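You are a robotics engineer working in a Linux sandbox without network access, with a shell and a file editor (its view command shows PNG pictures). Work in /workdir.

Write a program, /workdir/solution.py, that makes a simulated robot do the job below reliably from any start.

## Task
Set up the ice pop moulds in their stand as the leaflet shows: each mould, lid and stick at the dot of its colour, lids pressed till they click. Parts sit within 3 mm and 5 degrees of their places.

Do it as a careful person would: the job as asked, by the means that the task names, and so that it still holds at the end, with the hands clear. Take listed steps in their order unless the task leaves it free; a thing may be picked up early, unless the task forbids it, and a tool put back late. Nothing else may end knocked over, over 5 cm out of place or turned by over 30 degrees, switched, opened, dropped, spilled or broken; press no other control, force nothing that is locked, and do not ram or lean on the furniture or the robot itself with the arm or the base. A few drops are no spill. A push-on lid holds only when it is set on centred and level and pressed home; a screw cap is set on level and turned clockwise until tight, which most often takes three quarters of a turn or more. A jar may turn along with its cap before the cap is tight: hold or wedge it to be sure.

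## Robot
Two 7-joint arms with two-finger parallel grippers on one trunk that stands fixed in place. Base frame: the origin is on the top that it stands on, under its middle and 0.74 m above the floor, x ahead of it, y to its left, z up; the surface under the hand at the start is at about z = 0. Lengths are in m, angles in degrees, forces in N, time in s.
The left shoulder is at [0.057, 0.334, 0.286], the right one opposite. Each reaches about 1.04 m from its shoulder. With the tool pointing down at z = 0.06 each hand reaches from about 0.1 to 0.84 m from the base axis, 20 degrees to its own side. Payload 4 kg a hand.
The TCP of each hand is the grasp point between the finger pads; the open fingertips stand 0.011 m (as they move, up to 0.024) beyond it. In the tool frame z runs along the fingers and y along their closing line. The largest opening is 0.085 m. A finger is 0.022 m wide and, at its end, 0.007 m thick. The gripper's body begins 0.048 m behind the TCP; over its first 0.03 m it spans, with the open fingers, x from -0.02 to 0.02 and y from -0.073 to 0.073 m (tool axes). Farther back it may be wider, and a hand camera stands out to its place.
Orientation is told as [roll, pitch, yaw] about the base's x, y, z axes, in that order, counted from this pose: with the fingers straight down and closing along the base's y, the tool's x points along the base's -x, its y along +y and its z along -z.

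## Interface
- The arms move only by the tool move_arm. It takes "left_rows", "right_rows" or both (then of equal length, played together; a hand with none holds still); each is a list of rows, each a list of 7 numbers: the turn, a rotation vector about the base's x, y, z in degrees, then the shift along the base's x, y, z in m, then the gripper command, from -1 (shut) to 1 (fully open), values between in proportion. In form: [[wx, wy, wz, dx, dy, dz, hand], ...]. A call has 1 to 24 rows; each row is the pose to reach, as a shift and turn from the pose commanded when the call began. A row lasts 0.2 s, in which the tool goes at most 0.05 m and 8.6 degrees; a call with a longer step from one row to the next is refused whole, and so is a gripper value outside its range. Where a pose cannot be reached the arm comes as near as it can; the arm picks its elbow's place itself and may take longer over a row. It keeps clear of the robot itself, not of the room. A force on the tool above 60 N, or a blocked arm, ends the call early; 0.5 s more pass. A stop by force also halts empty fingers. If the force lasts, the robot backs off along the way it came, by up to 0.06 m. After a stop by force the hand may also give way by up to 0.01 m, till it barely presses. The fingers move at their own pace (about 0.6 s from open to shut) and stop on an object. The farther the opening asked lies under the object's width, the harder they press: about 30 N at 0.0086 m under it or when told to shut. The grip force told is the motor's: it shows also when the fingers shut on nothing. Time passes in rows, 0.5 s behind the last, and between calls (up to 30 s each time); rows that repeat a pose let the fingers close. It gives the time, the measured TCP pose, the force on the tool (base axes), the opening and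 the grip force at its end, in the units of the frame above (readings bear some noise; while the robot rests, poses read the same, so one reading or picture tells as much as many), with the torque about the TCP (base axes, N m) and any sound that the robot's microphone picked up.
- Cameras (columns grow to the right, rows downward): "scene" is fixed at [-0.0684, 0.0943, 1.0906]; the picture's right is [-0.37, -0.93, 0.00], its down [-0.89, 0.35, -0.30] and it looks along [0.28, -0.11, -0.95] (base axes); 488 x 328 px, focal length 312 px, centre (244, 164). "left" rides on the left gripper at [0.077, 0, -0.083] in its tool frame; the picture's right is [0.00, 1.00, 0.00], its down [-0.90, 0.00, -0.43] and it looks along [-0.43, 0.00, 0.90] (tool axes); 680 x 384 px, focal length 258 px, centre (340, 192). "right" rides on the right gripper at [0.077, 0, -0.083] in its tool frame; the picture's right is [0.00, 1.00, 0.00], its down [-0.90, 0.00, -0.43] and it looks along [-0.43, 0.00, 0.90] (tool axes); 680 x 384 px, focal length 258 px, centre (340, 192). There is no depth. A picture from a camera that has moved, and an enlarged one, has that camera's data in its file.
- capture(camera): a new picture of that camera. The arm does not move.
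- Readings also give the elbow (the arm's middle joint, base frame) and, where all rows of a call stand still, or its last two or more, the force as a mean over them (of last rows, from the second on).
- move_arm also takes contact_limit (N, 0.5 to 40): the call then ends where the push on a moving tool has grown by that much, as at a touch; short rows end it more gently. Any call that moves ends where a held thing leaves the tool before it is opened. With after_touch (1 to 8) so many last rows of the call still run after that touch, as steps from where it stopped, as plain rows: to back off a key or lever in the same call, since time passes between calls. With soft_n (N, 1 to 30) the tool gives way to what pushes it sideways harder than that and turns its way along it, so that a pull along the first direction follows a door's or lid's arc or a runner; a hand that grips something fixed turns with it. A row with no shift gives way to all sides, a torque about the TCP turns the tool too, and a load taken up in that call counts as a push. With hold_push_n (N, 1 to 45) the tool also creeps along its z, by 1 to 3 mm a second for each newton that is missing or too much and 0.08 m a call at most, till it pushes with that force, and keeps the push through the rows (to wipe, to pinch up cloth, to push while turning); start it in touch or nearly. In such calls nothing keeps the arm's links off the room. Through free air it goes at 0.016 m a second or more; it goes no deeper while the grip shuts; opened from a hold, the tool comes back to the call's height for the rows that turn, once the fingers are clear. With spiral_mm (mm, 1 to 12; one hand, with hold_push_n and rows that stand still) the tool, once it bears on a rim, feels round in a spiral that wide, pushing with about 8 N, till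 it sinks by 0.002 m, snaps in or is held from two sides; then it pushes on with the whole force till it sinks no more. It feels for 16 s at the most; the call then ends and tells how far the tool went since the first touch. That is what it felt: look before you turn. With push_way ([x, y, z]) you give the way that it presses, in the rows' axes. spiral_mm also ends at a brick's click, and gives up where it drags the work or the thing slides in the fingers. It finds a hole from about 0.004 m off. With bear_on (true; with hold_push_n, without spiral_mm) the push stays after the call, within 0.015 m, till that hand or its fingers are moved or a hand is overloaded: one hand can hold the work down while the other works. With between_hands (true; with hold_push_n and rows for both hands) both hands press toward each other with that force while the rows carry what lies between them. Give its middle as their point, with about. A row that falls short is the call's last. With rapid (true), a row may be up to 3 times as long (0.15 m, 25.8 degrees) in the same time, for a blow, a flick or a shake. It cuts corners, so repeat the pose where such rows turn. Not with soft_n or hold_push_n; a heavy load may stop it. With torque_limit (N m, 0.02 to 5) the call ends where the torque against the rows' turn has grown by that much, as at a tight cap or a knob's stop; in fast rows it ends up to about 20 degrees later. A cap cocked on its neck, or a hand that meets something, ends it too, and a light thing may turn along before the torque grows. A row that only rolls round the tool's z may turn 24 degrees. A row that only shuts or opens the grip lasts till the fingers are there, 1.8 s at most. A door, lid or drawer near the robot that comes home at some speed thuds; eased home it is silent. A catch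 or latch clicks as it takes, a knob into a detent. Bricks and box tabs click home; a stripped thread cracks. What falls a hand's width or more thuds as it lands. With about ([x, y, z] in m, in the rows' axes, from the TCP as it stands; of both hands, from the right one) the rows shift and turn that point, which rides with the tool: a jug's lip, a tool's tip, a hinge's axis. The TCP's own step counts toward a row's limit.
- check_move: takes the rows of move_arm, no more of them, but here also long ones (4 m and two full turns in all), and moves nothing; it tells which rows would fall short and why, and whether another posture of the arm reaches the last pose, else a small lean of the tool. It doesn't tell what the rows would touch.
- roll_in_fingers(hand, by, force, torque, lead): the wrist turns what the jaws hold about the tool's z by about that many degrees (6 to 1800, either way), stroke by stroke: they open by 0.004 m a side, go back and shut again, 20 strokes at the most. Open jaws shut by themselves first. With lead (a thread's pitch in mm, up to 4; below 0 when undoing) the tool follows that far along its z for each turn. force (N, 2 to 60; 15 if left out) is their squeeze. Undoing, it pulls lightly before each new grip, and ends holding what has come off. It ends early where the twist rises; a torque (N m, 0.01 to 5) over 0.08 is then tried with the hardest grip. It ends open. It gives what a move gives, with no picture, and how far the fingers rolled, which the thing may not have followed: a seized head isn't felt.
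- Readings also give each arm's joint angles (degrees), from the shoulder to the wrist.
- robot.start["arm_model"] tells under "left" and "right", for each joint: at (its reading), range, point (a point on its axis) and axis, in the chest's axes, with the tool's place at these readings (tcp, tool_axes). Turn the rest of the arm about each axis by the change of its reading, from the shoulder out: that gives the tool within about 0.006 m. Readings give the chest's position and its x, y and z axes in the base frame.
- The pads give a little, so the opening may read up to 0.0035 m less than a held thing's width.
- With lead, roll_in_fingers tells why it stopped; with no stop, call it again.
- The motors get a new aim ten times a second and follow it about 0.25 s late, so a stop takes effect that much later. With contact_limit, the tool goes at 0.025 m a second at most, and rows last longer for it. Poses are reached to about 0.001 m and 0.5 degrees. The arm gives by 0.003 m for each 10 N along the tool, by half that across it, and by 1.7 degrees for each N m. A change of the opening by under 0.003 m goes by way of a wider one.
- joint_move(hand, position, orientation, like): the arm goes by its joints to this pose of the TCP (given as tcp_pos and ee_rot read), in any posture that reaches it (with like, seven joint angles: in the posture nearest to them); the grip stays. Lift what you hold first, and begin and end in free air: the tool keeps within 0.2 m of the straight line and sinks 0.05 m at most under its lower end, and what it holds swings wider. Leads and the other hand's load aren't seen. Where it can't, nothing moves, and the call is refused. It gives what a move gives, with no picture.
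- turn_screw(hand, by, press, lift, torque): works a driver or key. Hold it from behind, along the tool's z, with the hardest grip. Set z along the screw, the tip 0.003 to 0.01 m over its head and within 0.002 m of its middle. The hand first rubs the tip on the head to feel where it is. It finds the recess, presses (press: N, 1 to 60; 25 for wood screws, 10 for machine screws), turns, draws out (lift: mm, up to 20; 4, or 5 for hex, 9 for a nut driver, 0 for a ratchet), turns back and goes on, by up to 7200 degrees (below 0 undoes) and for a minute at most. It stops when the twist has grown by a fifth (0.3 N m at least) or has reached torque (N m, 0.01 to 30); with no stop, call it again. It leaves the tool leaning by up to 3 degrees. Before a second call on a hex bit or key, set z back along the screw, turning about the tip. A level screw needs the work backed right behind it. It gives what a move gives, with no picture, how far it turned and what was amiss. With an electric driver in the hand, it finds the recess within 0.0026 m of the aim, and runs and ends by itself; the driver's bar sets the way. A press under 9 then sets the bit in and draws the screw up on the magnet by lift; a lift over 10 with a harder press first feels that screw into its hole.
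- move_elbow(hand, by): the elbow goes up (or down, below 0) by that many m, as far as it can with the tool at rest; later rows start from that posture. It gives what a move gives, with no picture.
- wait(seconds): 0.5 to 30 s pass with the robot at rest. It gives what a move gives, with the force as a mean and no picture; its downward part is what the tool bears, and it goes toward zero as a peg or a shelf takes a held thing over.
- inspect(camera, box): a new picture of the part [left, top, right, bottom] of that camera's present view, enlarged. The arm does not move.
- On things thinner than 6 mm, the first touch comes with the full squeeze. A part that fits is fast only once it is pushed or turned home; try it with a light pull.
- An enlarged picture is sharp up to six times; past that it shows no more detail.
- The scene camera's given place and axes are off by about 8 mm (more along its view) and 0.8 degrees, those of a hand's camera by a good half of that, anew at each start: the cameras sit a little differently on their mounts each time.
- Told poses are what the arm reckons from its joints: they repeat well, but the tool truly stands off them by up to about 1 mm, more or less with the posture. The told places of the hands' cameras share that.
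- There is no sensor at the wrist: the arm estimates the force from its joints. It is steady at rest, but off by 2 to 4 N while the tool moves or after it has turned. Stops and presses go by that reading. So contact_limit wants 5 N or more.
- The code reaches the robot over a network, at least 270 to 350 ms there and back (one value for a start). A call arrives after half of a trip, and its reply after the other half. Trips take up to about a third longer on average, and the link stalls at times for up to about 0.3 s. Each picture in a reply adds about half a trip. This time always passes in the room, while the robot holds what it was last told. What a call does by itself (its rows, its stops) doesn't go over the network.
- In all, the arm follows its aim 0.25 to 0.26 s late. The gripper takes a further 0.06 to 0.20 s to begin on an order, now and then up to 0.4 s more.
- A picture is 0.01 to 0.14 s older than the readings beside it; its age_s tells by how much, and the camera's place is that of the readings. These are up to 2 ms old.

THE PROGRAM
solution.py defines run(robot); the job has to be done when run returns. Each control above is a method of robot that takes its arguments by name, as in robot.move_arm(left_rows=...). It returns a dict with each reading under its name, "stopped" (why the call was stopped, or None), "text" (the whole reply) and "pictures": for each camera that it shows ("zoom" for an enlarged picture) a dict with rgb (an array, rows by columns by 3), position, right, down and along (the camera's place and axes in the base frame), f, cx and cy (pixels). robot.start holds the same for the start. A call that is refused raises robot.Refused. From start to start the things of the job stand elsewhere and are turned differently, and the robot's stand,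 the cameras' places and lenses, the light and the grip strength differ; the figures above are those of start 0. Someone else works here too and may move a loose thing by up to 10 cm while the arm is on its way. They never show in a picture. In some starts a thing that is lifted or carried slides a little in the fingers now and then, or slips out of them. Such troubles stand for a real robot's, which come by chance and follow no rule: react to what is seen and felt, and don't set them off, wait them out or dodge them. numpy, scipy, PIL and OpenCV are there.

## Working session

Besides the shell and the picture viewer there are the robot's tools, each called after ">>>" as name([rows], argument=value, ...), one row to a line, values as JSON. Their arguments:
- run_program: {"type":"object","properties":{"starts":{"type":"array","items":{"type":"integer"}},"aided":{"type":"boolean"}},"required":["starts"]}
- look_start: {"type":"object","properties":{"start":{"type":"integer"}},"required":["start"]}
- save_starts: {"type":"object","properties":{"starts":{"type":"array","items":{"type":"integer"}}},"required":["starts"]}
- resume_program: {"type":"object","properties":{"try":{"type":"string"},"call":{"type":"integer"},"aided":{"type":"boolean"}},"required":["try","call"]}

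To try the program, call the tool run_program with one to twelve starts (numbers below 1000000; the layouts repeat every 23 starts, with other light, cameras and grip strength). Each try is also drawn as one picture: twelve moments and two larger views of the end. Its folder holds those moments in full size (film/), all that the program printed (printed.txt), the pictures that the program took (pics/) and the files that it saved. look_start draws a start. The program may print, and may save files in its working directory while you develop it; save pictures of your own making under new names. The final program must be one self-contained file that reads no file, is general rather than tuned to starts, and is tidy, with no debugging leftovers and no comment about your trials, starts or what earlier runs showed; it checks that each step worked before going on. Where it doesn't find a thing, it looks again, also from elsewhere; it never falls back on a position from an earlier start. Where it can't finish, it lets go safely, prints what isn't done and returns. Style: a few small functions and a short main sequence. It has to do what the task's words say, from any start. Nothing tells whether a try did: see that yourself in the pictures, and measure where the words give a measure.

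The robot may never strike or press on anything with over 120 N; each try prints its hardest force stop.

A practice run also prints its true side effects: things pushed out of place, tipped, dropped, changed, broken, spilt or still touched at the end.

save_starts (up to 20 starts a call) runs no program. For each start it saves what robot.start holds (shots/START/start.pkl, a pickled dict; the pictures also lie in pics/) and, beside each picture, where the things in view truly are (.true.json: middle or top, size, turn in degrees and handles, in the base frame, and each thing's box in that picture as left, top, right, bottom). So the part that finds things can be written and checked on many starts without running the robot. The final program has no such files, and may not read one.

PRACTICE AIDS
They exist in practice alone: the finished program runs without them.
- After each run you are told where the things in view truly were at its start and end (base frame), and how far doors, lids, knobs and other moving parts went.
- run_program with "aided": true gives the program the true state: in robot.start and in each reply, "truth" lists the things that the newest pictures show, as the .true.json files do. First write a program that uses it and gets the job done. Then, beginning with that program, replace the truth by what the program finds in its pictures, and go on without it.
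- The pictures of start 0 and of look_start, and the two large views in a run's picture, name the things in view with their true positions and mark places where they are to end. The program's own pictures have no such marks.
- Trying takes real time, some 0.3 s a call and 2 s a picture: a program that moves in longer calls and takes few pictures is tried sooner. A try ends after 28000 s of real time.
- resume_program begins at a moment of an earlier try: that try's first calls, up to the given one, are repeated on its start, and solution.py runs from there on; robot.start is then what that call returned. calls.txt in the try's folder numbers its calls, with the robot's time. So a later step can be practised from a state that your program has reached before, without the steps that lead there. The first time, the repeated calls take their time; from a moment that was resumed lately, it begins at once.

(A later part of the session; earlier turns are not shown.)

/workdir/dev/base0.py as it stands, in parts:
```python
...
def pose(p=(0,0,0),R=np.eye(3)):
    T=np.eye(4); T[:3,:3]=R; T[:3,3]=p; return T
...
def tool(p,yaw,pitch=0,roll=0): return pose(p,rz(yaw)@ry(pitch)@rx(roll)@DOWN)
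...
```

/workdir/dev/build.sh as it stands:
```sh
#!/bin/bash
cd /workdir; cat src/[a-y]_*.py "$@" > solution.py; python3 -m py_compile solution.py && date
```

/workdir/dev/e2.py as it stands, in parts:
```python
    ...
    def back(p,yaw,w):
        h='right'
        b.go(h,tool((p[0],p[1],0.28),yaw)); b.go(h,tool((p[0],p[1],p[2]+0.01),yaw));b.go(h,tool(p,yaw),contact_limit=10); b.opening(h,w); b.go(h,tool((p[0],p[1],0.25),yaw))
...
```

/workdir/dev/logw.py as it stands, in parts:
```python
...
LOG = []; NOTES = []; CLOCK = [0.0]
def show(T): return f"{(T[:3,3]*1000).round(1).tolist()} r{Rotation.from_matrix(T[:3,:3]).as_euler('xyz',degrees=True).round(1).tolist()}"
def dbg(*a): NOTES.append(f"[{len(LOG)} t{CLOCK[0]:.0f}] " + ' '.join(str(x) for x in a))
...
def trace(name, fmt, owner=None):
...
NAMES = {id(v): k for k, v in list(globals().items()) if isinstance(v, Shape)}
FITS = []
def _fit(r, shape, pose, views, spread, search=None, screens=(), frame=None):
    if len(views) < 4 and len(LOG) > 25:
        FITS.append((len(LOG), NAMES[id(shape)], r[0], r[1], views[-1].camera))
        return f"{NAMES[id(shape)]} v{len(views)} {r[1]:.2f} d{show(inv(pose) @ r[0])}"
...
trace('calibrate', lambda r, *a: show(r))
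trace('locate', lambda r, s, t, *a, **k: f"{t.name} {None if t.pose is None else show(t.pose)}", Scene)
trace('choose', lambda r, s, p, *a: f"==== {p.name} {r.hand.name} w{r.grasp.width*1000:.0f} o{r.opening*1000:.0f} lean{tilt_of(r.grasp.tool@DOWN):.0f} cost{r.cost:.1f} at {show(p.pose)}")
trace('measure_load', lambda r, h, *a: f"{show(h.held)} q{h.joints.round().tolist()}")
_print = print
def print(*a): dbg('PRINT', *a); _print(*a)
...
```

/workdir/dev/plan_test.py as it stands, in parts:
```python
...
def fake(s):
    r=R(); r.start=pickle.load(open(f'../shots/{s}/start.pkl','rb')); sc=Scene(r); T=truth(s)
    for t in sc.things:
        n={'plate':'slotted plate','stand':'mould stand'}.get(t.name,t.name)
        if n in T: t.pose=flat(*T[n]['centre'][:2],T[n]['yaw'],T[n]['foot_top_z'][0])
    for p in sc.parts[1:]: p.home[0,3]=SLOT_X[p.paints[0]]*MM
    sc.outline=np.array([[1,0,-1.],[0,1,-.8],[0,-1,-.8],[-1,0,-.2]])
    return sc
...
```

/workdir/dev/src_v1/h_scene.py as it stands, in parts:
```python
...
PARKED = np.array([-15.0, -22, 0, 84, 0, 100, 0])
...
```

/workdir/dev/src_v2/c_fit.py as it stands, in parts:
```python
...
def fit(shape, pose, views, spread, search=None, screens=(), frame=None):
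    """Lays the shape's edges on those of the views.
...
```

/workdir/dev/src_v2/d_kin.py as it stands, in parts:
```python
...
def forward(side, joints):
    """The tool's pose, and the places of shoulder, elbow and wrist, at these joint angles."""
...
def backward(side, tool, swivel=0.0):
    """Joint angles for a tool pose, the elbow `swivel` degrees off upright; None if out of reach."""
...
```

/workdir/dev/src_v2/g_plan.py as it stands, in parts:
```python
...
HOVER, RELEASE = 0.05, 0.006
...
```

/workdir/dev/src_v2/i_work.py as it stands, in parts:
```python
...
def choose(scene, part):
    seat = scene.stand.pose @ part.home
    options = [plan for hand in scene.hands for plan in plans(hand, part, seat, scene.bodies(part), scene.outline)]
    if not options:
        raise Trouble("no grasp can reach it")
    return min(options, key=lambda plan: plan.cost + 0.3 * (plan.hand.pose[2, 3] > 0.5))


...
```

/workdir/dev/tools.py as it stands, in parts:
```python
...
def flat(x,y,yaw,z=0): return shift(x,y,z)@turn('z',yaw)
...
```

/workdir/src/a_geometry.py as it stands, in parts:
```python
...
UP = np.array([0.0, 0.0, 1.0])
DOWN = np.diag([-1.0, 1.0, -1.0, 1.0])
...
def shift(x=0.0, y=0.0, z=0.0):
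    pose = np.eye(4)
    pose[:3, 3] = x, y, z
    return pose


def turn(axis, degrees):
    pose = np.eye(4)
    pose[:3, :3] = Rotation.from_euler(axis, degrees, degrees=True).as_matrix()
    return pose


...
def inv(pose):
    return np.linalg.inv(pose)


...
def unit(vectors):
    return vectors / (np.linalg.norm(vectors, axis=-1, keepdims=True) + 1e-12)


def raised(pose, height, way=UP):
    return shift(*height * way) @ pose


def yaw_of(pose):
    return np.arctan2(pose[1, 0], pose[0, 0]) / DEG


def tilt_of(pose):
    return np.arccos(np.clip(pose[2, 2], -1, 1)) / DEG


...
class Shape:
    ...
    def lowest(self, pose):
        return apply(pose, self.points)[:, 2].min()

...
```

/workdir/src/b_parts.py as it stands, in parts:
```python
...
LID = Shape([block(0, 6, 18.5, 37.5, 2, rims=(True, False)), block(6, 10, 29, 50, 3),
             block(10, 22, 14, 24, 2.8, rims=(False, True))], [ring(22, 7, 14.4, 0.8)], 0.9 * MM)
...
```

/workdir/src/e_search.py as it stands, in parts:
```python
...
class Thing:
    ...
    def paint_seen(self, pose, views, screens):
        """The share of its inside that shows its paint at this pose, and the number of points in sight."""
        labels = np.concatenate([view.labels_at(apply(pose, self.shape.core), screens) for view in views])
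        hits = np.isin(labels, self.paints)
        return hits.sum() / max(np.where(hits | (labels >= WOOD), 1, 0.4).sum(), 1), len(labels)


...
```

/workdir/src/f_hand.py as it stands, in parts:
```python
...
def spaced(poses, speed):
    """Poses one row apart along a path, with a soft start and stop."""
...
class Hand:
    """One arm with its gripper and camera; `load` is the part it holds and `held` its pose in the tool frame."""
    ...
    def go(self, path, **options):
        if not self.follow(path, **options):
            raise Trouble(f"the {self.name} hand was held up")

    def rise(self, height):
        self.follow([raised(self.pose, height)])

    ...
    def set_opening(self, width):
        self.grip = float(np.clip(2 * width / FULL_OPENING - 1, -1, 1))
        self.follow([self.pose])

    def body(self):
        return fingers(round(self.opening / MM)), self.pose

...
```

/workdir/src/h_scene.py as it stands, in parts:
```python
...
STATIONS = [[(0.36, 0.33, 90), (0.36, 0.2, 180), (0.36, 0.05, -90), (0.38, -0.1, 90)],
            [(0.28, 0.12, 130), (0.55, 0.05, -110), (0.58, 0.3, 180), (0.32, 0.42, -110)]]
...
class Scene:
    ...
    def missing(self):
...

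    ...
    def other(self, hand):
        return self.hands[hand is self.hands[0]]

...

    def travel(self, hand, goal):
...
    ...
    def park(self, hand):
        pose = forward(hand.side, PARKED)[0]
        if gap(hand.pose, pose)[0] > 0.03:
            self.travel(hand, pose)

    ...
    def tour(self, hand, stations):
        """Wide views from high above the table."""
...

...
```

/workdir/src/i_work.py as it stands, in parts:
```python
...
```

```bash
                   overhang(self.outline, np.array([elbow, wrist])).max() + LINK_RADIUS)

    def posture_cost(self, joints):
        if joints is None or strain(joints) == np.inf:
            return np.inf
        links = self.crowding(link_points(self.side, joints), LINK_RADIUS + 0.005, LINK_RADIUS + 0.04)
        return strain(joints) + links + (max(0, self.outmost(joints) + 0.02) / 0.05) ** 2

    def easiest(self, tools):
        """The cost and the swivel of the elbow's best place for some tool poses."""
        best = np.inf, 0
        for swivel in (0, 25, -25, 50, -50):
            cost = abs(swivel) / 30
            for tool in tools:
                if cost < best[0]:
                    cost += self.posture_cost(backward(self.side, tool, swivel)) / len(tools)
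            best = min(best, (cost, swivel))
        return best

    def reach_cost(self, tool, rise, way=UP):
        """The cost of the arm's coming down to a tool pose from `rise` above it."""
        if tilt_of(tool @ DOWN) > STEEPEST:
            return np.inf
        tools = tool, raised(tool, rise, way)
        cost = sum(self.crowding(apply(pose, HAND_BACK.skin), 6 * MM, 30 * MM) for pose in tools) / 2
        return cost + self.easiest(tools)[0] if cost < np.inf else cost

    def finger_cost(self, tool, opening, way=UP):
        points = apply(tool, fingers(round(opening / MM)).skin)
        return self.crowding(np.vstack([points, points + 0.03 * way]), 0.6 * MM, 10 * MM)

    def free_rise(self, tool, height):
        """How far the hand can go straight up from a tool pose, till all of it and its load are at `height`."""
        wanted = max(0.0, height - apply(tool, self.hand.skin())[:, 2].min())
        own = apply(tool, np.vstack([self.hand.body()[0].skin, HAND_BACK.skin]))
        least, reached = min(self.clearances(own, 0.006)) - 0.002, 0.0
        for rise in np.linspace(0, wanted, 2 + int(wanted / 0.02))[1:]:
            if self.easiest([raised(tool, rise)])[0] == np.inf or min(self.clearances(own + rise * UP, 0.006)) < least:
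                break
            reached = rise
        return reached

    def least_room(self, postures, enough):
        """The closest that the arm comes to anything on its way through the postures; it stops under `enough`."""
        room, points = 0.02, self.hand.skin()
        bounds = max(0.01, self.outmost(postures[0]), self.outmost(postures[-1])) + 0.02
        steps = [q for a, b in zip(postures, postures[1:]) for q in np.linspace(a, b, 2 + int(max(abs(b - a)) / 4))[1:]]
        for joints in steps[:-1]:
            skin = apply(forward(self.side, joints)[0], points)
            room = min(room, skin[:, 2].min() - 0.02, bounds - self.outmost(joints), *self.clearances(skin, 0.02),
                       *self.clearances(link_points(self.side, joints), LINK_RADIUS + 0.02) - LINK_RADIUS + 0.005)
            if room < enough:
                break
        return room

    def route(self, goal):
        """Postures that lead from the present one to one straight above a tool pose, clear of everything."""
        start, random = self.hand.joints, np.random.default_rng(0)
        room, best = -1.0, None
        for height in (CRUISE, 0.17, 0.23, 0.31):
            first, last = (raised(tool, self.free_rise(tool, height)) for tool in (self.hand.pose, goal))
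            up = backward(self.side, first, self.easiest([first])[1]) if height > CRUISE else None
            end = backward(self.side, last, self.easiest([goal, last])[1])
            if end is not None and room < 0.015:
                postures = [start, (start + end) / 2, end] if up is None else [start, up, (up + end) / 2, end]
                room, best = max((room, best), (self.least_room(postures, room), postures), key=lambda way: way[0])
        for _ in range(300 if best else 0):
            middle = best[-2] + random.normal(size=7) * [8, 8, 0, 8, 8, 10, 15]
            if room < 0.012 and strain(middle) < 3 and tilt_of(forward(self.side, middle)[0] @ DOWN) < 65:
                postures = [*best[:-2], middle, best[-1]]
                room, best = max((room, best), (self.least_room(postures, room), postures), key=lambda way: way[0])
        if room < 0.003:
            raise Trouble(f"there is no clear way for the {self.hand.name} hand")
        return best[1:]


# ---------------------------------------------------------------- choosing grasps

CRUISE, HOVER, RELEASE = 0.125, 0.05, 0.006
LEANS = (0, 12, -12, 24, -24, 35, -35, 45, -45)
PAD_POINTS = np.array([[x, 0, -z] for x in np.linspace(-0.011, 0.011, 23) for z in np.linspace(0, 0.02, 21)])
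HALF_TURN = turn("z", 180)

Grasp = collections.namedtuple("Grasp", "tool width cost")
Plan = collections.namedtuple("Plan", "space grasp opening way goal cost")


class Kind:
    """How a kind of part is gripped and fitted (mm, degrees).

    Standing, it is gripped from `floor` up; `widths` maps the turn of the closing line to the width across it,
    the preferred one first. Fallen, it is gripped at the height `waist`, where it has the `girths`; let go over
    the table at one of the `tilts`, it comes to rest at the tilt that this one maps to. It goes `depth` into its
    support when lined up within `play`. Its turn as seen from afar may be off by `doubt`.
    """

    def __init__(self, shape, floor, widths, waist, girths, tilts, depth, play, doubt):
        self.shape, self.waist, self.girths, self.tilts = shape, waist * MM, girths, tilts
        self.depth, self.play, self.doubt = depth * MM, play * MM, doubt
        self.grasps = []
        for (rank, spin), flip, lean in itertools.product(enumerate(widths), (0, 180), LEANS):
            width, tool = widths[spin] * MM, turn("z", spin + flip) @ DOWN @ turn("y", lean)
            pad = apply(tool, PAD_POINTS + tip_reach(width) * UP)
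            rise = floor * MM - pad[:, 2].min()
            x, y, _ = pad[pad[:, 2] + rise < 2 * shape.half[2]].mean(0)
            self.grasps.append(Grasp(shift(-x, -y, rise) @ tool, width, 0.4 * rank + abs(lean) / 20))

    def waist_grasps(self, pose, space):
        """Grasps for a fallen part, each lifted just enough for the fingers to clear what the part lies on."""
        for spin, flip, lean in itertools.product(self.girths, (0, 180), range(-180, 180, 10)):
            width = self.girths[spin] * MM
            tool = shift(z=self.waist) @ turn("z", spin + flip) @ DOWN @ turn("y", lean)
            tool = tool @ shift(z=7 * MM - tip_reach(width))
            slant, closing = tilt_of(pose @ tool @ DOWN), tool[:3, 1]
            up = unit(pose[2, :3] - closing * (pose[2, :3] @ closing))
            for lifted in (raised(tool, lift * MM, up) for lift in range(12 if slant < STEEPEST else 0)):
                pad = apply(lifted, PAD_POINTS + [0, width / 2 - 0.5 * MM, tip_reach(width) - MM])
                area = (self.shape.distance(pad) < 0).sum()
                if area > 15 and space.finger_cost(pose @ lifted, width + RELEASE, -(pose @ tool)[:3, 2]) < np.inf:
                    yield Grasp(lifted, width, slant / 40 + 60 / area)
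                    break


def picks(spaces, part, pose):
    """The ways for either hand to take a part that is at `pose`, as plans with no goal yet, cheapest first."""
    if part.shape.lowest(pose) < 4 * MM:
        pose = raised(pose, -part.shape.lowest(pose))
    plans, stands = [], tilt_of(pose) < 10
    for grasp in part.kind.grasps if stands else part.kind.waist_grasps(pose, spaces[0]):
        tool = pose @ grasp.tool
        way = UP if stands else -tool[:3, 2]
        cost, opening = min((spaces[0].finger_cost(tool, grasp.width + slack, way) + worry, grasp.width + slack)
                            for slack, worry in ((0.014, 0.0), (RELEASE, 0.3)))
        plans += [Plan(space, grasp, opening, way, None, grasp.cost + cost + space.reach_cost(tool, HOVER + 0.02, way))
                  for space in spaces if cost < np.inf]
    return sorted((plan for plan in plans if plan.cost < np.inf), key=lambda plan: plan.cost)


def cheapest(plans, goals, rise):
    """The best way to carry on one of the plans, so that the part comes down to one of the goals from `rise`."""
    best = Plan(*[None] * 5, np.inf)
    for plan, goal in itertools.product(plans, goals):
        cost, tool = plan.cost, goal @ plan.grasp.tool
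        if cost < best.cost:
            cost += plan.space.reach_cost(tool, rise)
        if cost < best.cost:
            cost += plan.space.finger_cost(tool, plan.grasp.width + RELEASE)
        if cost < best.cost:
            best = plan._replace(goal=goal, cost=cost)
    return best


def free_places(part, space):
    """Poses in which a part can be let go over a free patch of the table, each with the pose it comes to rest in."""
    random, lying = np.random.default_rng(0), part.pose - np.outer(part.pose[:, 3] - [0, 0, 0, 1], [0, 0, 0, 1])
    attitudes = [(turn(axis, sign * tilt), turn(axis, sign * rest))
                 for axis in "xy" for sign in (1, -1) for tilt, rest in part.kind.tilts.items()] + [(lying, lying)]
    for _ in range(150):
        place = shift(random.uniform(0.15, 0.75), random.uniform(-0.5, 0.5)) @ turn("z", random.uniform(0, 360))
        for attitude in attitudes:
            poses = [place @ a @ shift(*-part.shape.middle) for a in attitude]
            poses = [raised(pose, MM - part.shape.lowest(pose)) for pose in poses]
            points = apply(poses[0], part.shape.skin)
            if overhang(space.outline, points).max() < -0.1 and min(space.clearances(points, 0.035)[1:], default=1) > 0.03:
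                yield poses


def choose(spaces, part, seat, failed):
    """The plan for a part: straight to its seat or, where that is hard, first to a better place on the table.

    Also tells which of the two it is. Plans like the `failed` ones count as dearer.
    """
    def to_seat(plans):
        return cheapest(plans, [seat, seat @ HALF_TURN], part.kind.depth + 0.035)

    def prospect(pose):
        plans = picks(spaces, part, pose)
        return min([to_seat(plans).cost] + [12 + plan.cost + max(0, tilt_of(plan.grasp.tool @ DOWN) - 35) / 8
                                            for plan in plans])

    def distrust(plan):
        alike = [gap(plan.grasp.tool, old.grasp.tool)[1] < 30 for old in failed if old.space.hand is plan.space.hand]
        return len(alike) + 2 * sum(alike) + 0.3 * (plan.space.hand.pose[2, 3] > 0.5)

    plans = [plan._replace(cost=plan.cost + distrust(plan)) for plan in picks(spaces, part, part.pose)]
    best = direct = to_seat(plans)
    if direct.cost > 7:
        moves = [(cheapest(plans, [release], HOVER), rest) for release, rest in free_places(part, spaces[0])]
        for move, rest in sorted(moves, key=lambda entry: entry[0].cost + tilt_of(entry[1]) / 15)[:16]:
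            if move.cost + 4 < best.cost:
                best = min(best, move._replace(cost=move.cost + 2 + prospect(rest)), key=lambda plan: plan.cost)
    if best.cost == np.inf:
        raise Trouble("no hand can get at it")
    return best, best is direct
E
cat > src/h_scene.py <<'E'


# ---------------------------------------------------------------- what stands where

KINDS = {"plate": Kind(PLATE, 1.7, {0: 58}, 4.5, {0: 58}, {0: 0}, depth=12, play=0.8, doubt=2),
         "mould": Kind(MOULD, 74, {0: 50, 90: 29}, 78, {0: 50, 90: 29}, {0: 0}, depth=72, play=0.8, doubt=8),
         "lid": Kind(LID, 11.2, {90: 14, 0: 24}, 8, {0: 50, 90: 29}, {0: 0, 38: 0, 122: 122},
                     depth=6, play=0.6, doubt=10),
         "stick": Kind(STICK, 89, {90: 6.4, 0: 14}, 95, {90: 6.4, 0: 14}, {}, depth=74, play=1.2, doubt=1)}
SEAT_HEIGHTS = {"plate": 0.074, "mould": 0.011, "lid": 0.089, "stick": 0.037}
STATIONS = [[(0.36, 0.33, 90), (0.36, 0.2, 180), (0.36, 0.05, -90), (0.38, -0.1, 90)],
            [(0.28, 0.12, 130), (0.55, 0.05, -110), (0.58, 0.3, 180), (0.32, 0.42, -110)]]
VANTAGES = [shift(-0.03, 0.13, -0.2), shift(-0.08, 0, -0.18), shift(-0.03, -0.13, -0.2), shift(0.09, 0, -0.19)]


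class Part(Thing):
    """A thing to be fitted onto its `support`; `home` is its place in the stand's frame."""

    def __init__(self, name, paint, support):
        self.kind = KINDS[name.split()[-1]]
        super().__init__(name, self.kind.shape, [paint])
        self.support, self.seated = support, False
        self.home = shift(0, POST_Y * MM, SEAT_HEIGHTS[name.split()[-1]])


class Scene:
    """The two hands, the things on the table and where each was last seen."""

    def __init__(self, robot):
        self.hands = [Hand(robot, name) for name in SIDE]
        self.leaflet = Thing("leaflet", LEAFLET, [LIGHT, GREY])
        self.stand = Thing("stand", STAND, [DARK, GREY])
        self.block = Thing("block", BLOCK, [WOOD])
        self.plate = Part("plate", LIGHT, self.stand)
        self.parts, supports = [self.plate], [self.plate] * 6
        for kind in ("mould", "lid", "stick"):
            supports = [Part(f"{colour} {kind}", paint, supports[paint]) for paint, colour in enumerate(COLOURS)]
            self.parts += supports
        self.things = [self.leaflet, self.plate, self.stand, self.block] + self.parts[1:]
        self.outline = np.array([[1.0, 0.0, -2.0]])

    def bodies(self, *without):
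        return COLUMNS + [(t.shape, t.pose) for t in self.things if t.pose is not None and t not in without]

    def seated(self):
        return [part for part in self.parts if part.seated]

    def missing(self):
        return [thing for thing in self.things if thing.pose is None]

    def rack(self):
        """The stand with all that is seated in it, as one thing."""
        shape = joined([(STAND, np.eye(4))] + [(part.shape, part.home) for part in self.seated()])
        return Thing("rack", shape, self.stand.paints + [part.paints[0] for part in self.seated()])

    def set_stand(self, pose):
        self.stand.pose = pose
        for part in self.seated():
            part.pose = pose @ part.home

    def other(self, hand):
        return self.hands[hand is self.hands[0]]

    def spaces(self, *without):
        """The room that each hand has while the other one is parked."""
        return [Space(hand, self.bodies(*without), PARKED, self.outline) for hand in self.hands]

    def travel(self, hand, goal):
        """Brings a hand to a tool pose: straight up over the loose things, across by the joints, straight down."""
        distance, angle = gap(hand.pose, goal)
        if distance > 0.03 or angle > 8:
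            space = Space(hand, self.bodies(), self.other(hand).joints, self.outline)
            rise = space.free_rise(hand.pose, CRUISE)
            if rise > 5 * MM:
                hand.rise(rise)
            for joints in space.route(goal):
                hand.swing(joints)
        distance, angle = gap(hand.pose, goal)
        if distance > 3 * MM or angle > 1:
            hand.go([goal])

    def park(self, hand):
        pose = forward(hand.side, PARKED)[0]
        if gap(hand.pose, pose)[0] > 0.03:
            self.travel(hand, pose)

    def visit(self, hand, tools, points=None):
        """Views from those of the tool poses that the hand can get to."""
        self.park(self.other(hand))
        views = []
        for tool in tools:
            with contextlib.suppress(Trouble):
                self.travel(hand, tool)
                views.append(hand.look(points))
        return views

    def tour(self, hand, stations):
        """Wide views from high above the table."""
        tools = [upright_tool(x, y * hand.side, 0.38, yaw * hand.side) for x, y, yaw in stations]
        return self.visit(hand, [tool for tool in tools if overhang(self.outline, tool[:3, 3]) < -0.07])

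    def locate(self, thing, views):
        """The pose of a thing that stands upright on the table, or of a stick in its block; None if not found."""
        screens = self.bodies(thing)
        if thing.shape is STICK:
            beds = [] if self.block.pose is None else [self.block.pose @ bed for bed in STICK_BEDS]
            return best_match(thing, beds, views, screens, 0.5)
        if thing is not self.stand:
            return best_match(thing, likely_poses(thing, views, screens, self.outline), views, screens)
        rack, screens = self.rack(), self.bodies(thing, *self.seated())
        guesses = [guess @ twist for guess in likely_poses(rack, views, screens, self.outline)
                   for twist in (np.eye(4), HALF_TURN)]
        return best_match(rack, [g for g in guesses if thing.pose is None or gap(g, thing.pose)[1] < 90], views, screens)

    def namesakes(self, part):
        """The bodies that show a part's paint without being that part."""
        things = [t for t in self.things if t is not part and t.pose is not None]
        bodies = [(t.shape, t.pose) for t in things if t is self.leaflet or t.paints == part.paints]
        if part is not self.plate:
            bodies.append((DOT, self.stand.pose @ shift(*part.home[:2, 3])))
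        return bodies + COLUMNS

    def examine(self, part, guess):
        """Looks closely at where a part may be, from several sides; returns its pose, however it lies, or None."""
        centre, reach = apply(guess, part.shape.middle), part.shape.radius + 0.02
        options = []
        for space, yaw in itertools.product(self.spaces(), range(0, 360, 45)):
            tools = [upright_tool(*centre, yaw) @ vantage for vantage in VANTAGES]
            costs = np.minimum([space.reach_cost(tool, 0.01) for tool in tools], 6)
            options.append((costs.sum(), space.hand, list(itertools.compress(tools, costs < 6))))
        _, hand, tools = min(options, key=lambda option: option[0] + (option[1].pose[2, 3] > 0.5))
        hand.set_opening(FULL_OPENING)
        views = self.visit(hand, tools, centre + reach * np.vstack([np.eye(3), -np.eye(3)]))
        return any_pose(part, guess, views, self.bodies(part), self.namesakes(part)) if len(views) > 1 else None

    def review(self, views):
        """Checks the loose things against new views: finds moved furniture anew and forgets moved parts."""
        for thing in self.things:
            if thing.pose is None or thing in self.seated():
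                continue
            whole, screens = thing, self.bodies(thing)
            if thing is self.stand:
                whole, screens = self.rack(), self.bodies(thing, *self.seated())
            if whole.paint_seen(thing.pose, views, screens)[1] > 150:
                if best_match(whole, [thing.pose], views, screens, 1.0) is None:
                    pose = self.locate(thing, views) if thing not in self.parts or thing.shape is STICK else None
                    thing.pose = pose if pose is not None or thing in self.parts else thing.pose
        self.set_stand(self.stand.pose)

    def search(self):
        """Looks the table over, from more and more places till all parts are found."""
        views, first = [], min(self.hands, key=lambda hand: hand.pose[2, 3])
        for stations, hand in itertools.product(STATIONS, (first, self.other(first))):
            views += self.tour(hand, stations)
            self.review(views)
            for part in (thing for thing in self.missing() if thing in self.parts):
                for place in stray_paint(part, views, self.namesakes(part), self.outline):
                    if part.pose is None:
                        part.pose = self.examine(part, shift(*place - part.shape.middle))
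            if not any(part.pose is None for part in self.parts):
                return

    def first_survey(self):
        """Tours the table with both hands, learns how their cameras sit and finds the things."""
        for hand in self.hands:
            hand.rise(0.4 - hand.pose[2, 3])
            hand.set_opening(0.05)
        for hand in sorted(self.hands, key=lambda h: -h.side * h.pose[1, 3]):
            hand.swing(PARKED)
        tours, close_ups = [], []
        for hand in self.hands:
            views = self.tour(hand, STATIONS[0])
            close_up = hand.look(apply(hand.pose, pads(hand.opening + 0.02).points))
            close_up.screens = []
            hand.correction, share = fit_pads(close_up, hand.opening)
            hand.balance = colour_balance(views)
            for view in views:
                view.camera = view.told @ hand.correction
                view.classify(hand.balance)
            tours.append(views)
            close_ups.append((pads(hand.opening), close_up.tool, close_up))
        views = tours[0] + tours[1]
        self.outline = table_outline(views)
        for thing in (self.leaflet, self.plate, self.stand):
            thing.pose = self.locate(thing, views)
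        gauges = [(t.shape, shift(*t.pose[:2, 3]) @ turn("z", yaw_of(t.pose))) for t in (self.plate, self.stand) if t.pose is not None]
        for hand, own, close_up in zip(self.hands, tours, close_ups):
            hand.correction = calibrate(hand.correction, [close_up], gauges, own)
            for view in own:
                view.camera = view.told @ hand.correction
        for thing in self.missing():
            thing.pose = self.locate(thing, views)
        slots = read_dots(self.stand.pose, views, self.bodies(self.stand))
        for part in self.parts[1:]:
            part.home[0, 3] = SLOT_X[slots[part.paints[0]]] * MM
E
python3 - <<'E'
def sub(f,a,b):
    s=open('/workdir/src/'+f).read(); assert s.count(a)>=1,(f,a); open('/workdir/src/'+f,'w').write(s.replace(a,b,1))
sub('f_hand.py','''    def box_around(''','''    def skin(self):
        """Points all over the hand and its load, in the tool frame."""
        load = [apply(self.held, self.load.shape.skin)] if self.load else []
        return np.vstack([self.body()[0].skin, HAND_BACK.skin, *load])

    def box_around(''')
sub('e_search.py','''def read_dots(''','''def any_pose(thing, guess, views, screens, namesakes):
    """The pose of a thing that is near `guess` and may lie any way, from close views; None if it isn't there."""
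    centre, radius = apply(guess, thing.shape.middle), thing.shape.radius + 0.02
    planes = [tangent_planes(view, thing.paints, namesakes, centre, radius) for view in views]
    guesses = list(enclosed_poses(thing.shape, np.vstack(planes))) if sum(len(p) > 0 for p in planes) > 1 else []
    best, best_merit = None, 0.0
    for pose in [guess, *guesses]:
        for search in ([3, 3, 3, 0, 0, 0], None):
            pose, share = fit(thing.shape, pose, views, [3, 3, 3, 6, 6, 6], search, screens,
                              pose @ shift(*thing.shape.middle))
        paint = thing.paint_seen(pose, views, screens)[0]
        if share > 0.6 and paint > 0.4 and thing.shape.lowest(pose) > -4 * MM and share * paint > best_merit:
            best, best_merit = pose, share * paint
    return best


def read_dots(''')
E
cat > src/i_work.py <<'E'


# ---------------------------------------------------------------- taking and fitting a part

TOUCH, PRESS = 8.0, 35.0
TRIES = 10


def sight(scene, hand, part, reach):
    """Measures a part that lies under the hand."""
    view, screens = hand.look(apply(part.pose, part.shape.points)), scene.bodies(part)
    pose, share = settle(part.shape, part.pose, [view], reach, part.kind.doubt, screens)
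    if share < 0.6 or part.paint_seen(pose, [view], screens)[0] < 0.3:
        part.pose = None
        raise Trouble("it is not where it was")
    part.pose = pose


def squared(held):
    """A part's pose in the tool frame, moved to lie flat against the pads and midway between them."""
    axis = held[:3, np.abs(held[1, :3]).argmax()]
    held = held.copy()
    held[:3, :3] = Rotation.from_rotvec(np.cross(axis * np.sign(axis[1]), [0, 1, 0])).as_matrix() @ held[:3, :3]
    held[1, 3] = 0.0
    return held


def check_hold(hand, plan):
    if abs(hand.opening - plan.grasp.width) > 4 * MM:
        raise Trouble("it is not between the fingers")


def fetch(scene, part, plan):
    """Takes a part up, by pictures from above it and from around it."""
    hand, tool = plan.space.hand, plan.grasp.tool
    scene.park(scene.other(hand))
    hand.set_opening(plan.opening)
    scene.travel(hand, raised(part.pose @ tool, HOVER, plan.way))
    sight(scene, hand, part, 8)
    hand.follow([raised(part.pose @ tool, 0.03, plan.way), part.pose @ tool], contact_limit=TOUCH)
    sight(scene, hand, part, 3)
    if gap(hand.pose, part.pose @ tool)[0] > 1.2 * MM:
        hand.follow([part.pose @ tool], contact_limit=TOUCH)
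    if gap(hand.pose, part.pose @ tool)[0] > 3 * MM:
        raise Trouble("the fingers don't get round it")
    hand.load, hand.held = part, squared(inv(hand.pose) @ part.pose)
    part.origin, part.pose = part.pose, None
    hand.set_opening(0.0)
    check_hold(hand, plan)
    hand.go([raised(hand.pose, 0.045, plan.way)], speed=0.5)
    check_hold(hand, plan)


def measure_load(hand, view):
    """Finds how the part sits in the fingers, where it may have slid and turned."""
    pivot = view.tool @ shift(0, 0, tip_reach(hand.opening) - 6 * MM)
    last = inv(pivot) @ view.tool @ squared(hand.held)
    starts = [(0, None)] + [(angle, [10, 0, 10, 0, 5, 0]) for angle in (0, 8, -8, 16, -16, 25, -25, 35, -35)]
    pose, share = best_fit(fit(hand.load.shape, pivot @ turn("y", angle) @ last, [view], [3, 0.7, 3, 0.5, 4, 0.4],
                               search, (), pivot) for angle, search in starts)
    if share < 0.65:
        raise Trouble("it doesn't show clearly in the fingers")
    hand.held = inv(view.tool) @ pose
    view.screens.append((hand.load.shape, pose))


def set_down(scene, plan, goal):
    """Lowers the held part onto the table, or back to where it was taken from, and lets go."""
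    hand = plan.space.hand
    scene.travel(hand, raised(goal @ inv(hand.held), HOVER))
    check_hold(hand, plan)
    with contextlib.suppress(Trouble):
        measure_load(hand, hand.look(apply(hand.pose @ hand.held, hand.load.shape.points)))
    hand.follow([raised(goal @ inv(hand.held), height) for height in (0.04, -0.002)], contact_limit=TOUCH)
    hand.set_opening(plan.opening)
    hand.load = None
    hand.rise(HOVER)


def sight_stand(scene, hand, vantages):
    """Measures the stand from the given tool poses."""
    views = []
    for vantage in vantages:
        scene.travel(hand, vantage)
        views.append(hand.look())
        views[-1].screens.append((hand.load.shape, hand.pose @ hand.held))
    pose, share = settle(scene.rack().shape, scene.stand.pose, views, 8, 3, scene.bodies(scene.stand, *scene.seated()))
    if share < 0.45:
        raise Trouble("the stand is not where it was")
    scene.set_stand(pose)


def line_up(scene, part, plan):
    """Brings the held part to just above its support, by pictures of both; returns the pose it is to reach."""
    hand, support = plan.space.hand, part.support
    seat = inv(support.home) @ part.home if support is not scene.stand else part.home

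    def over(height, aside=0.0):
        return raised(base @ seat @ shift(0, aside), part.kind.depth + height) @ inv(hand.held)

    base = support.pose
    sight_stand(scene, hand, [over(0.035, y) for y in ((-0.075, 0.075) if part is scene.plate else (0,))])
    base, views = support.pose, []
    scene.travel(hand, over(0.035))
    for attempt in range(5):
        check_hold(hand, plan)
        mouth = apply(raised(base @ seat, part.kind.depth), ring(0, 50, 70))
        views.append(hand.look(np.vstack([apply(hand.pose @ hand.held, part.shape.points), mouth])))
        measure_load(hand, views[-1])
        if part is not scene.plate:
            searches = [None] + [[reach, reach, 0, 0, 0, 0.7 if support is scene.plate else 3] for reach in (3, 7)]
            base, share = best_fit(fit(support.shape, base, views, [2, 2, 0.7, 0.3, 0.3, 2], search,
                                       scene.bodies(support)) for search in searches)
            if share < 0.65:
                raise Trouble("its place doesn't show clearly")
        miss = apply(over(0.005) @ hand.held, part.shape.points) - apply(hand.pose @ hand.held, part.shape.points)
        if attempt and np.abs(miss[:, :2]).max() < part.kind.play:
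            break
        hand.go([over(0.012), over(0.005)], contact_limit=TOUCH)
    return base @ seat


def insert(scene, part, plan):
    """Lowers the held part into its place and presses a lid till it clicks; returns the pose it has reached."""
    hand = plan.space.hand
    seat = line_up(scene, part, plan)
    home, hand.clicked = seat @ inv(hand.held), False
    hand.follow([raised(home, -0.006)], contact_limit=TOUCH)
    check_hold(hand, plan)
    if hand.pose[2, 3] > home[2, 3] + 3 * MM:
        raise Trouble("it doesn't go in")
    if part.shape is LID:
        touch = hand.pose
        hand.follow([raised(touch, -0.016)], contact_limit=PRESS / 2 if hand.clicked else PRESS)
        hand.follow([touch])
        if not hand.clicked:
            raise Trouble("it doesn't click")
    return seat


def is_at(pose, seat):
    return pose is not None and any(gap(pose, goal)[0] < 3 * MM and gap(pose, goal)[1] < 4
                                    for goal in (seat, seat @ HALF_TURN))


def fit_in(scene, part, plan):
    """Puts the held part in its place, with a second go if need be, lets go and checks that it stays there."""
    hand = plan.space.hand
    part.home = inv(scene.stand.pose) @ plan.goal
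    try:
        seat = insert(scene, part, plan)
    except Trouble:
        check_hold(hand, plan)
        hand.rise(max(0.0, plan.goal[2, 3] + part.kind.depth + 0.035 - (hand.pose @ hand.held)[2, 3]))
        seat = insert(scene, part, plan)
    hand.set_opening(plan.grasp.width + RELEASE)
    hand.load, part.pose = None, seat
    hand.follow([raised(hand.pose, 0.045)], speed=0.6)
    view = hand.look(apply(seat, part.shape.points))
    pose, share = best_fit(fit(part.shape, seat, [view], [1, 1, 2, 1, 1, 2], search, scene.bodies(part))
                           for search in (None, [3, 3, 5, 0, 0, 0]))
    if share < 0.6 or not is_at(pose, seat):
        pose = scene.examine(part, seat)
        if pose is not None and not is_at(pose, seat):
            part.pose = pose
            raise Trouble("it doesn't sit in its place")
    part.seated = True


def let_go(scene, plan):
    """After a mishap: puts back what the hand still holds and draws the open hand away."""
    hand = plan.space.hand
    part = hand.load
    if part:
        with contextlib.suppress(Trouble):
            check_hold(hand, plan)
            set_down(scene, plan, part.origin)
    if hand.load and hand.opening > 2 * MM:
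        hand.follow([raised(hand.pose, -part.shape.lowest(hand.pose @ hand.held))], contact_limit=TOUCH)
    hand.set_opening(plan.opening)
    hand.load = None
    hand.follow([raised(hand.pose, HOVER, UP if part else plan.way)])


def install(scene, part):
    """Brings a part to its place; after each mishap the table is looked over and a new plan is made."""
    failed, unsure = [], False
    for _ in range(TRIES):
        plan = None
        try:
            if unsure or part.pose is None:
                scene.search()
            if part.pose is None:
                print(f"{part.name}: not found")
                return
            plan, direct = choose(scene.spaces(part), part, scene.stand.pose @ part.home, failed)
            fetch(scene, part, plan)
            if direct:
                fit_in(scene, part, plan)
                return
            set_down(scene, plan, plan.goal)
            part.pose, unsure = scene.examine(part, plan.goal), False
        except Trouble as trouble:
            print(f"{part.name}: {trouble}")
            unsure = True
            if plan:
                let_go(scene, plan)
                failed.append(plan)


def run(robot):
    scene = Scene(robot)
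    scene.first_survey()
    for part in scene.parts:
        if part.support is scene.stand or part.support.seated:
            install(scene, part)
    for hand in scene.hands:
        scene.park(hand)
    print("not done:", [part.name for part in scene.parts if not part.seated])
E
cat dev/truth.py
```

```text
import json,glob
def truth(s):
    T={}
    for f in glob.glob(f'/workdir/shots/{s}/pics/*.true.json'):
        for t in json.load(open(f))['things']: T[t['name']]=t
    return T
if __name__=='__main__':
    import numpy as np, cv2
    names=set()
    tiles=[]
    C=dict(red=(0,0,255),orange=(0,140,255),yellow=(0,220,220),green=(0,180,0),blue=(255,100,0),purple=(180,0,150))
    for s in range(23):
        T=truth(s); names|=set(T)
        im=np.full((260,500,3),255,np.uint8)
        P=lambda x,y:(int(250-y*350),int(230-x*350))
        for y in (.33,-.33): cv2.circle(im,P(.06,y),16,(0,0,0),1)
        cv2.circle(im,P(0,0),16,(0,0,0),1)
        for n,t in T.items():
            c=np.array(t['centre'][:2]); a=np.radians(t['yaw']); R=np.array([[np.cos(a),-np.sin(a)],[np.sin(a),np.cos(a)]])
            q=[c+R@(np.array(k)*t['size'][:2]/2) for k in [(1,1),(1,-1),(-1,-1),(-1,1)]]
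            cv2.polylines(im,[np.array([P(*p) for p in q])],True,C.get(n.split()[0],(90,90,90)),1)
        cv2.putText(im,str(s),(5,25),0,.8,(0,0,0),2); cv2.rectangle(im,(0,0),(499,259),(0,0,0))
        tiles.append(im)
        print(s,len(T),[(n,T[n]['centre'],T[n]['yaw']) for n in ('mould stand','slotted plate') if n in T], [ (n,t['tilt']) for n,t in T.items() if t['tilt']>2])
    tiles.append(np.zeros_like(im))
    cv2.imwrite('/workdir/dev/layouts.png',np.vstack([np.hstack(tiles[i:i+4]) for i in range(0,24,4)]))
    print(sorted(names))
```

```bash
cd /workdir && python3 - <<'E'
def sub(f,a,b):
    s=open('/workdir/src/'+f).read(); assert s.count(a)>=1,(f,a); open('/workdir/src/'+f,'w').write(s.replace(a,b,1))
sub('i_work.py','''            set_down(scene, plan, part.origin)
''','''            set_down(scene, plan, part.origin)
            part.pose = part.origin
            return
''')
sub('i_work.py','''    hand.set_opening(plan.opening)
    hand.load = None
    hand.follow([raised(hand.pose, HOVER, UP if part else plan.way)])
''','''    hand.release(plan.opening)
''')
sub('i_work.py','''    hand.set_opening(plan.opening)
    hand.load = None
    hand.rise(HOVER)
''','''    hand.release(plan.opening)
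''')
sub('f_hand.py','''    def body(self):''','''    def release(self, opening):
        """Opens the fingers and draws them back."""
        self.set_opening(opening)
        self.load = None
        self.follow([self.pose @ shift(z=-0.05)], speed=0.6)

    def body(self):''')
sub('h_scene.py','self.support, self.seated = support, False','self.support, self.seated, self.origin = support, False, None')
s=open('/workdir/dev/logw.py').read()
s=s.replace("""trace('locate', lambda r, s, t, *a, **k: f"{t.name} {None if t.pose is None else show(t.pose)}", Scene)""","""trace('locate', lambda r, s, t, *a, **k: f"{t.name} {None if r is None else show(r)}", Scene)
trace('examine', lambda r, s, t, g: f"{t.name} guess {show(g)} -> {None if r is None else show(r)}", Scene)
trace('review', lambda r, s, v: f"v{len(v)} missing {[t.name for t in s.missing()]}", Scene)
trace('stray_paint', lambda r, t, *a: f"{t.name} {np.round(r,3).tolist()}")""")
a=s.index("trace('choose'"); b=s.index("trace('measure_load'")
s=s[:a]+"""trace('choose', lambda r, s, p, *a: f"==== {p.name} {r[0].space.hand.name} w{r[0].grasp.width*1000:.0f} o{r[0].opening*1000:.0f} lean{tilt_of(r[0].grasp.tool@DOWN):.0f} cost{r[0].cost:.1f} at {show(p.pose)} {'' if r[1] else 'RELAY '+show(r[0].goal)}")\n"""+s[b:]
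s=s.replace("if len(views) < 4 and len(LOG) > 25:","if len(views) < 4 and len(LOG) > 25 and not QUIET:").replace("FITS = []","FITS = []; QUIET = []")
s=s.replace("_print = print","""_any = any_pose
def any_pose(thing, guess, views, screens, namesakes):
    QUIET.append(1); r = _any(thing, guess, views, screens, namesakes); QUIET.pop()
    if r is not None:
        p, share = fit(thing.shape, r, views, [.01] * 6, None, screens); dbg('any_pose', len(views), f'{share:.2f} paint {thing.paint_seen(r, views, screens)[0]:.2f} tilt {tilt_of(r):.0f} low {thing.shape.lowest(r)*1000:.1f}')
    return r
_print = print""")
open('/workdir/dev/logw.py','w').write(s)
E
cat > dev/dry.py <<'E'
# kinematic dry run: no pictures, perfect arm
import tools, sys, time
from tools import *
from plan_test import fake
T=[0];W=[0]
def sw(side,q):
    tool,(s,e,w)=forward(side,np.array(q)); a=unit(w-s); aside=unit(np.cross(UP,a)); return np.degrees(np.arctan2((e-s)@aside,(e-s)@np.cross(a,aside)))
def follow(self,path,speed=1.0,**o):
    P=spaced([self.pose,*path],speed); T[0]+=.2*len(P)*(1 if 'contact_limit' not in o else 4)+.9; self.pose=path[-1]
    q=backward(self.side,self.pose,sw(self.side,self.joints))
    if q is not None: self.joints=q
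    self.opening=max((self.grip+1)*.0425,W[0] if self.load else 0); return True
Hand.follow=follow
def swing(self,q): T[0]+=.9+np.abs(q-self.joints).max()/20; self.pose=forward(self.side,q)[0]; self.joints=q
Hand.swing=swing
Hand.look=lambda *a:None
def scene(s):
    sc=fake(s)
    sc.leaflet.pose=sc.plate.pose@turn('z',0 if (sc.plate.pose[:2,1]@(sc.plate.pose[:2,3]-sc.stand.pose[:2,3]))>0 else 180)@shift(0,.11)
    for h in sc.hands: h.swing(PARKED); h.set_opening(.05)
    return sc
def do(sc,p,out):
    for k in range(5):
        r,direct=choose(sc.spaces(p),p,sc.stand.pose@p.home,[]); h=r.space.hand; W[0]=r.grasp.width
        out.append(f"{r.cost:.0f}"+('' if direct else f'R{tilt_of(r.goal):.0f}'))
        sc.park(sc.other(h)); h.set_opening(r.opening); sc.travel(h,raised(p.pose@r.grasp.tool,HOVER,r.way)); h.go([p.pose@r.grasp.tool]); h.held=inv(r.grasp.tool); h.load=p; p.pose=None; h.set_opening(0); h.go([raised(h.pose,.045,r.way)])
        g=r.goal@r.grasp.tool; sc.travel(h,raised(g,p.kind.depth+.035 if direct else HOVER)); h.go([g]); h.load=None; h.set_opening(r.grasp.width+RELEASE); h.rise(.045)
        if direct: return
        p.pose=r.goal
        if p.shape is LID and tilt_of(r.goal)<50: p.pose=flat(*r.goal[:2,3],yaw_of(r.goal))
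if __name__=='__main__':
  for s in (eval(sys.argv[1]) if len(sys.argv)>1 else range(23)):
    sc=scene(s); t=time.time(); out=[]
    n=[len(sc.tour(h,st)) for st in STATIONS for h in sc.hands]
    T[0]=0
    for p in sc.parts:
        if p.pose is not None:
          try: do(sc,p,out)
          except Trouble as e:
            out.append(f'[{p.name} {e}]')
            for h in sc.hands: h.load=None; h.swing(PARKED)
        p.seated=True; p.pose=sc.stand.pose@p.home
    print(s,n,round(T[0]),round(time.time()-t,1),' '.join(out),flush=True)
E
cd dev; export OMP_NUM_THREADS=1 OPENBLAS_NUM_THREADS=1; (python3 dry.py "range(0,23,2)" > /tmp/d0 2>&1 & python3 dry.py "range(1,23,2)" > /tmp/d1 2>&1; wait); cat /tmp/d0 /tmp/d1 | sort -n
```

```text
0 [4, 4, 4, 4] 380 11.8 1 1 1 1 2 1 2 1 1 0 0 0 0 0 0
1 [4, 4, 4, 4] 385 27.4 1 1 2 2 1 4 2 2 2 1 0 0 0 0 0
2 [4, 4, 4, 4] 364 14.5 1 1 1 1 2 1 2 3 1 0 0 0 1 0 1
3 [4, 4, 4, 4] 393 29.8 1 1 1 1 2 [blue mould no hand can get at it] 2 1 1 1 0 0 0 0 1
4 [4, 4, 4, 4] 371 8.6 1 1 1 1 3 1 2 1 2 0 0 0 0 0 0
5 [4, 4, 4, 4] 374 18.2 1 2 3 2 2 1 2 3 1 0 0 0 0 0 0
6 [4, 4, 4, 4] 364 4.6 1 1 1 1 1 2 3 1 3 0 0 0 0 0 0
7 [4, 4, 4, 4] 377 18.9 1 1 3 2 2 1 3 1 1 0 0 1 0 1 1
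8 [4, 4, 4, 4] 363 9.6 1 1 1 1 2 2 1 7 4 0 0 0 0 0 0
9 [4, 4, 4, 4] 384 21.0 1 1 1 2 1 1 1 3 2 0 0 0 0 0 0
10 [4, 4, 4, 4] 394 12.6 1 2 1 1 2 1 2 3 2 2 1 0 [green stick no hand can get at it] 1 2
11 [4, 4, 4, 4] 376 24.7 1 1 1 1 2 1 3 2 4 1 0 0 0 0 0
12 [4, 4, 4, 4] 374 27.8 1 2 2 1 1 2 1 1 2 0 1 0 [green stick no hand can get at it] 1 [purple stick no hand can get at it]
13 [4, 4, 4, 4] 385 28.7 1 1 2 1 3 1 1 1 1 1 0 0 0 0 0
14 [4, 4, 4, 4] 371 18.1 1 1 1 1 1 1 3 2 2 1 0 0 0 0 0
15 [4, 4, 4, 4] 437 62.0 1 1 2 1 1 1 5 [purple mould there is no clear way for the left hand] 1 3 3 2 3 1 2 1
16 [4, 4, 4, 4] 395 29.5 1 1 2 1 1 1 4 5 2 0 0 0 0 0 0
17 [4, 4, 4, 4] 356 10.9 1 1 1 1 1 1 2 1 1 0 0 0 0 0 0
18 [4, 4, 4, 4] 372 27.3 1 1 1 1 2 1 2 2 1 0 0 0 0 0 0
19 [4, 4, 4, 4] 384 17.8 1 2 2 1 1 1 2 2 1 1 2 1 0 0 0
20 [4, 4, 4, 4] 384 26.6 2 1 1 1 2 1 1 1 2 1 0 0 0 0 0
21 [4, 4, 4, 4] 352 11.1 1 1 1 1 1 1 4 1 1 0 0 0 0 0 0
22 [4, 4, 4, 4] 351 11.4 1 1 4 1 2 1 1 1 1 1 0 0 0 0 0
```

```bash
cd /workdir && dev/build.sh dev/logw.py; cat dev/ev.py
```

```text
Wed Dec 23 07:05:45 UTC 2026
# events of runs: prints, odd replies, slides, poor fits
import sys,re,glob
for d in sorted(glob.glob(f'/workdir/runs/{sys.argv[1]}*'),key=lambda d:int(d.split('start')[-1])):
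    try: L=open(d+'/notes.txt').read().split('\n')
    except Exception: continue
    print('##',d.split('/')[-1]); cur='';last=None;n=0
    for l in L:
        if '====' in l: cur=' '.join(l.split()[4:11])
        l=l.replace('the force on the tool changed by as much as was asked; the commanded pose now lies on the row\'s line, as far along as the tool got','LIMIT').replace('stopped in ','')
        odd='PRINT' in l or 'REFUSED' in l or (re.match(r'\[\d+ t\d+\]     ',l) and not re.search(r"(None|LIMIT) \[(\"row \d+ \(\w+ hand\): LIMIT\")?(, )?('heard: snap')?(, )?(\"row \d+ \(\w+ hand\): LIMIT\")?\]",l))
        m=re.search(r'fit (\w+) v1 ([\d.]+) d\[(.*?)\] r\[(.*?)\]',l)
        if odd:
            key=re.sub(r'[-\d.]+','',l)
            if cur!=last: print('  --',cur); last=cur; seen=set()
            if key not in seen: print(l[:int(sys.argv[2]) if len(sys.argv)>2 else 300])
            seen.add(key)
```

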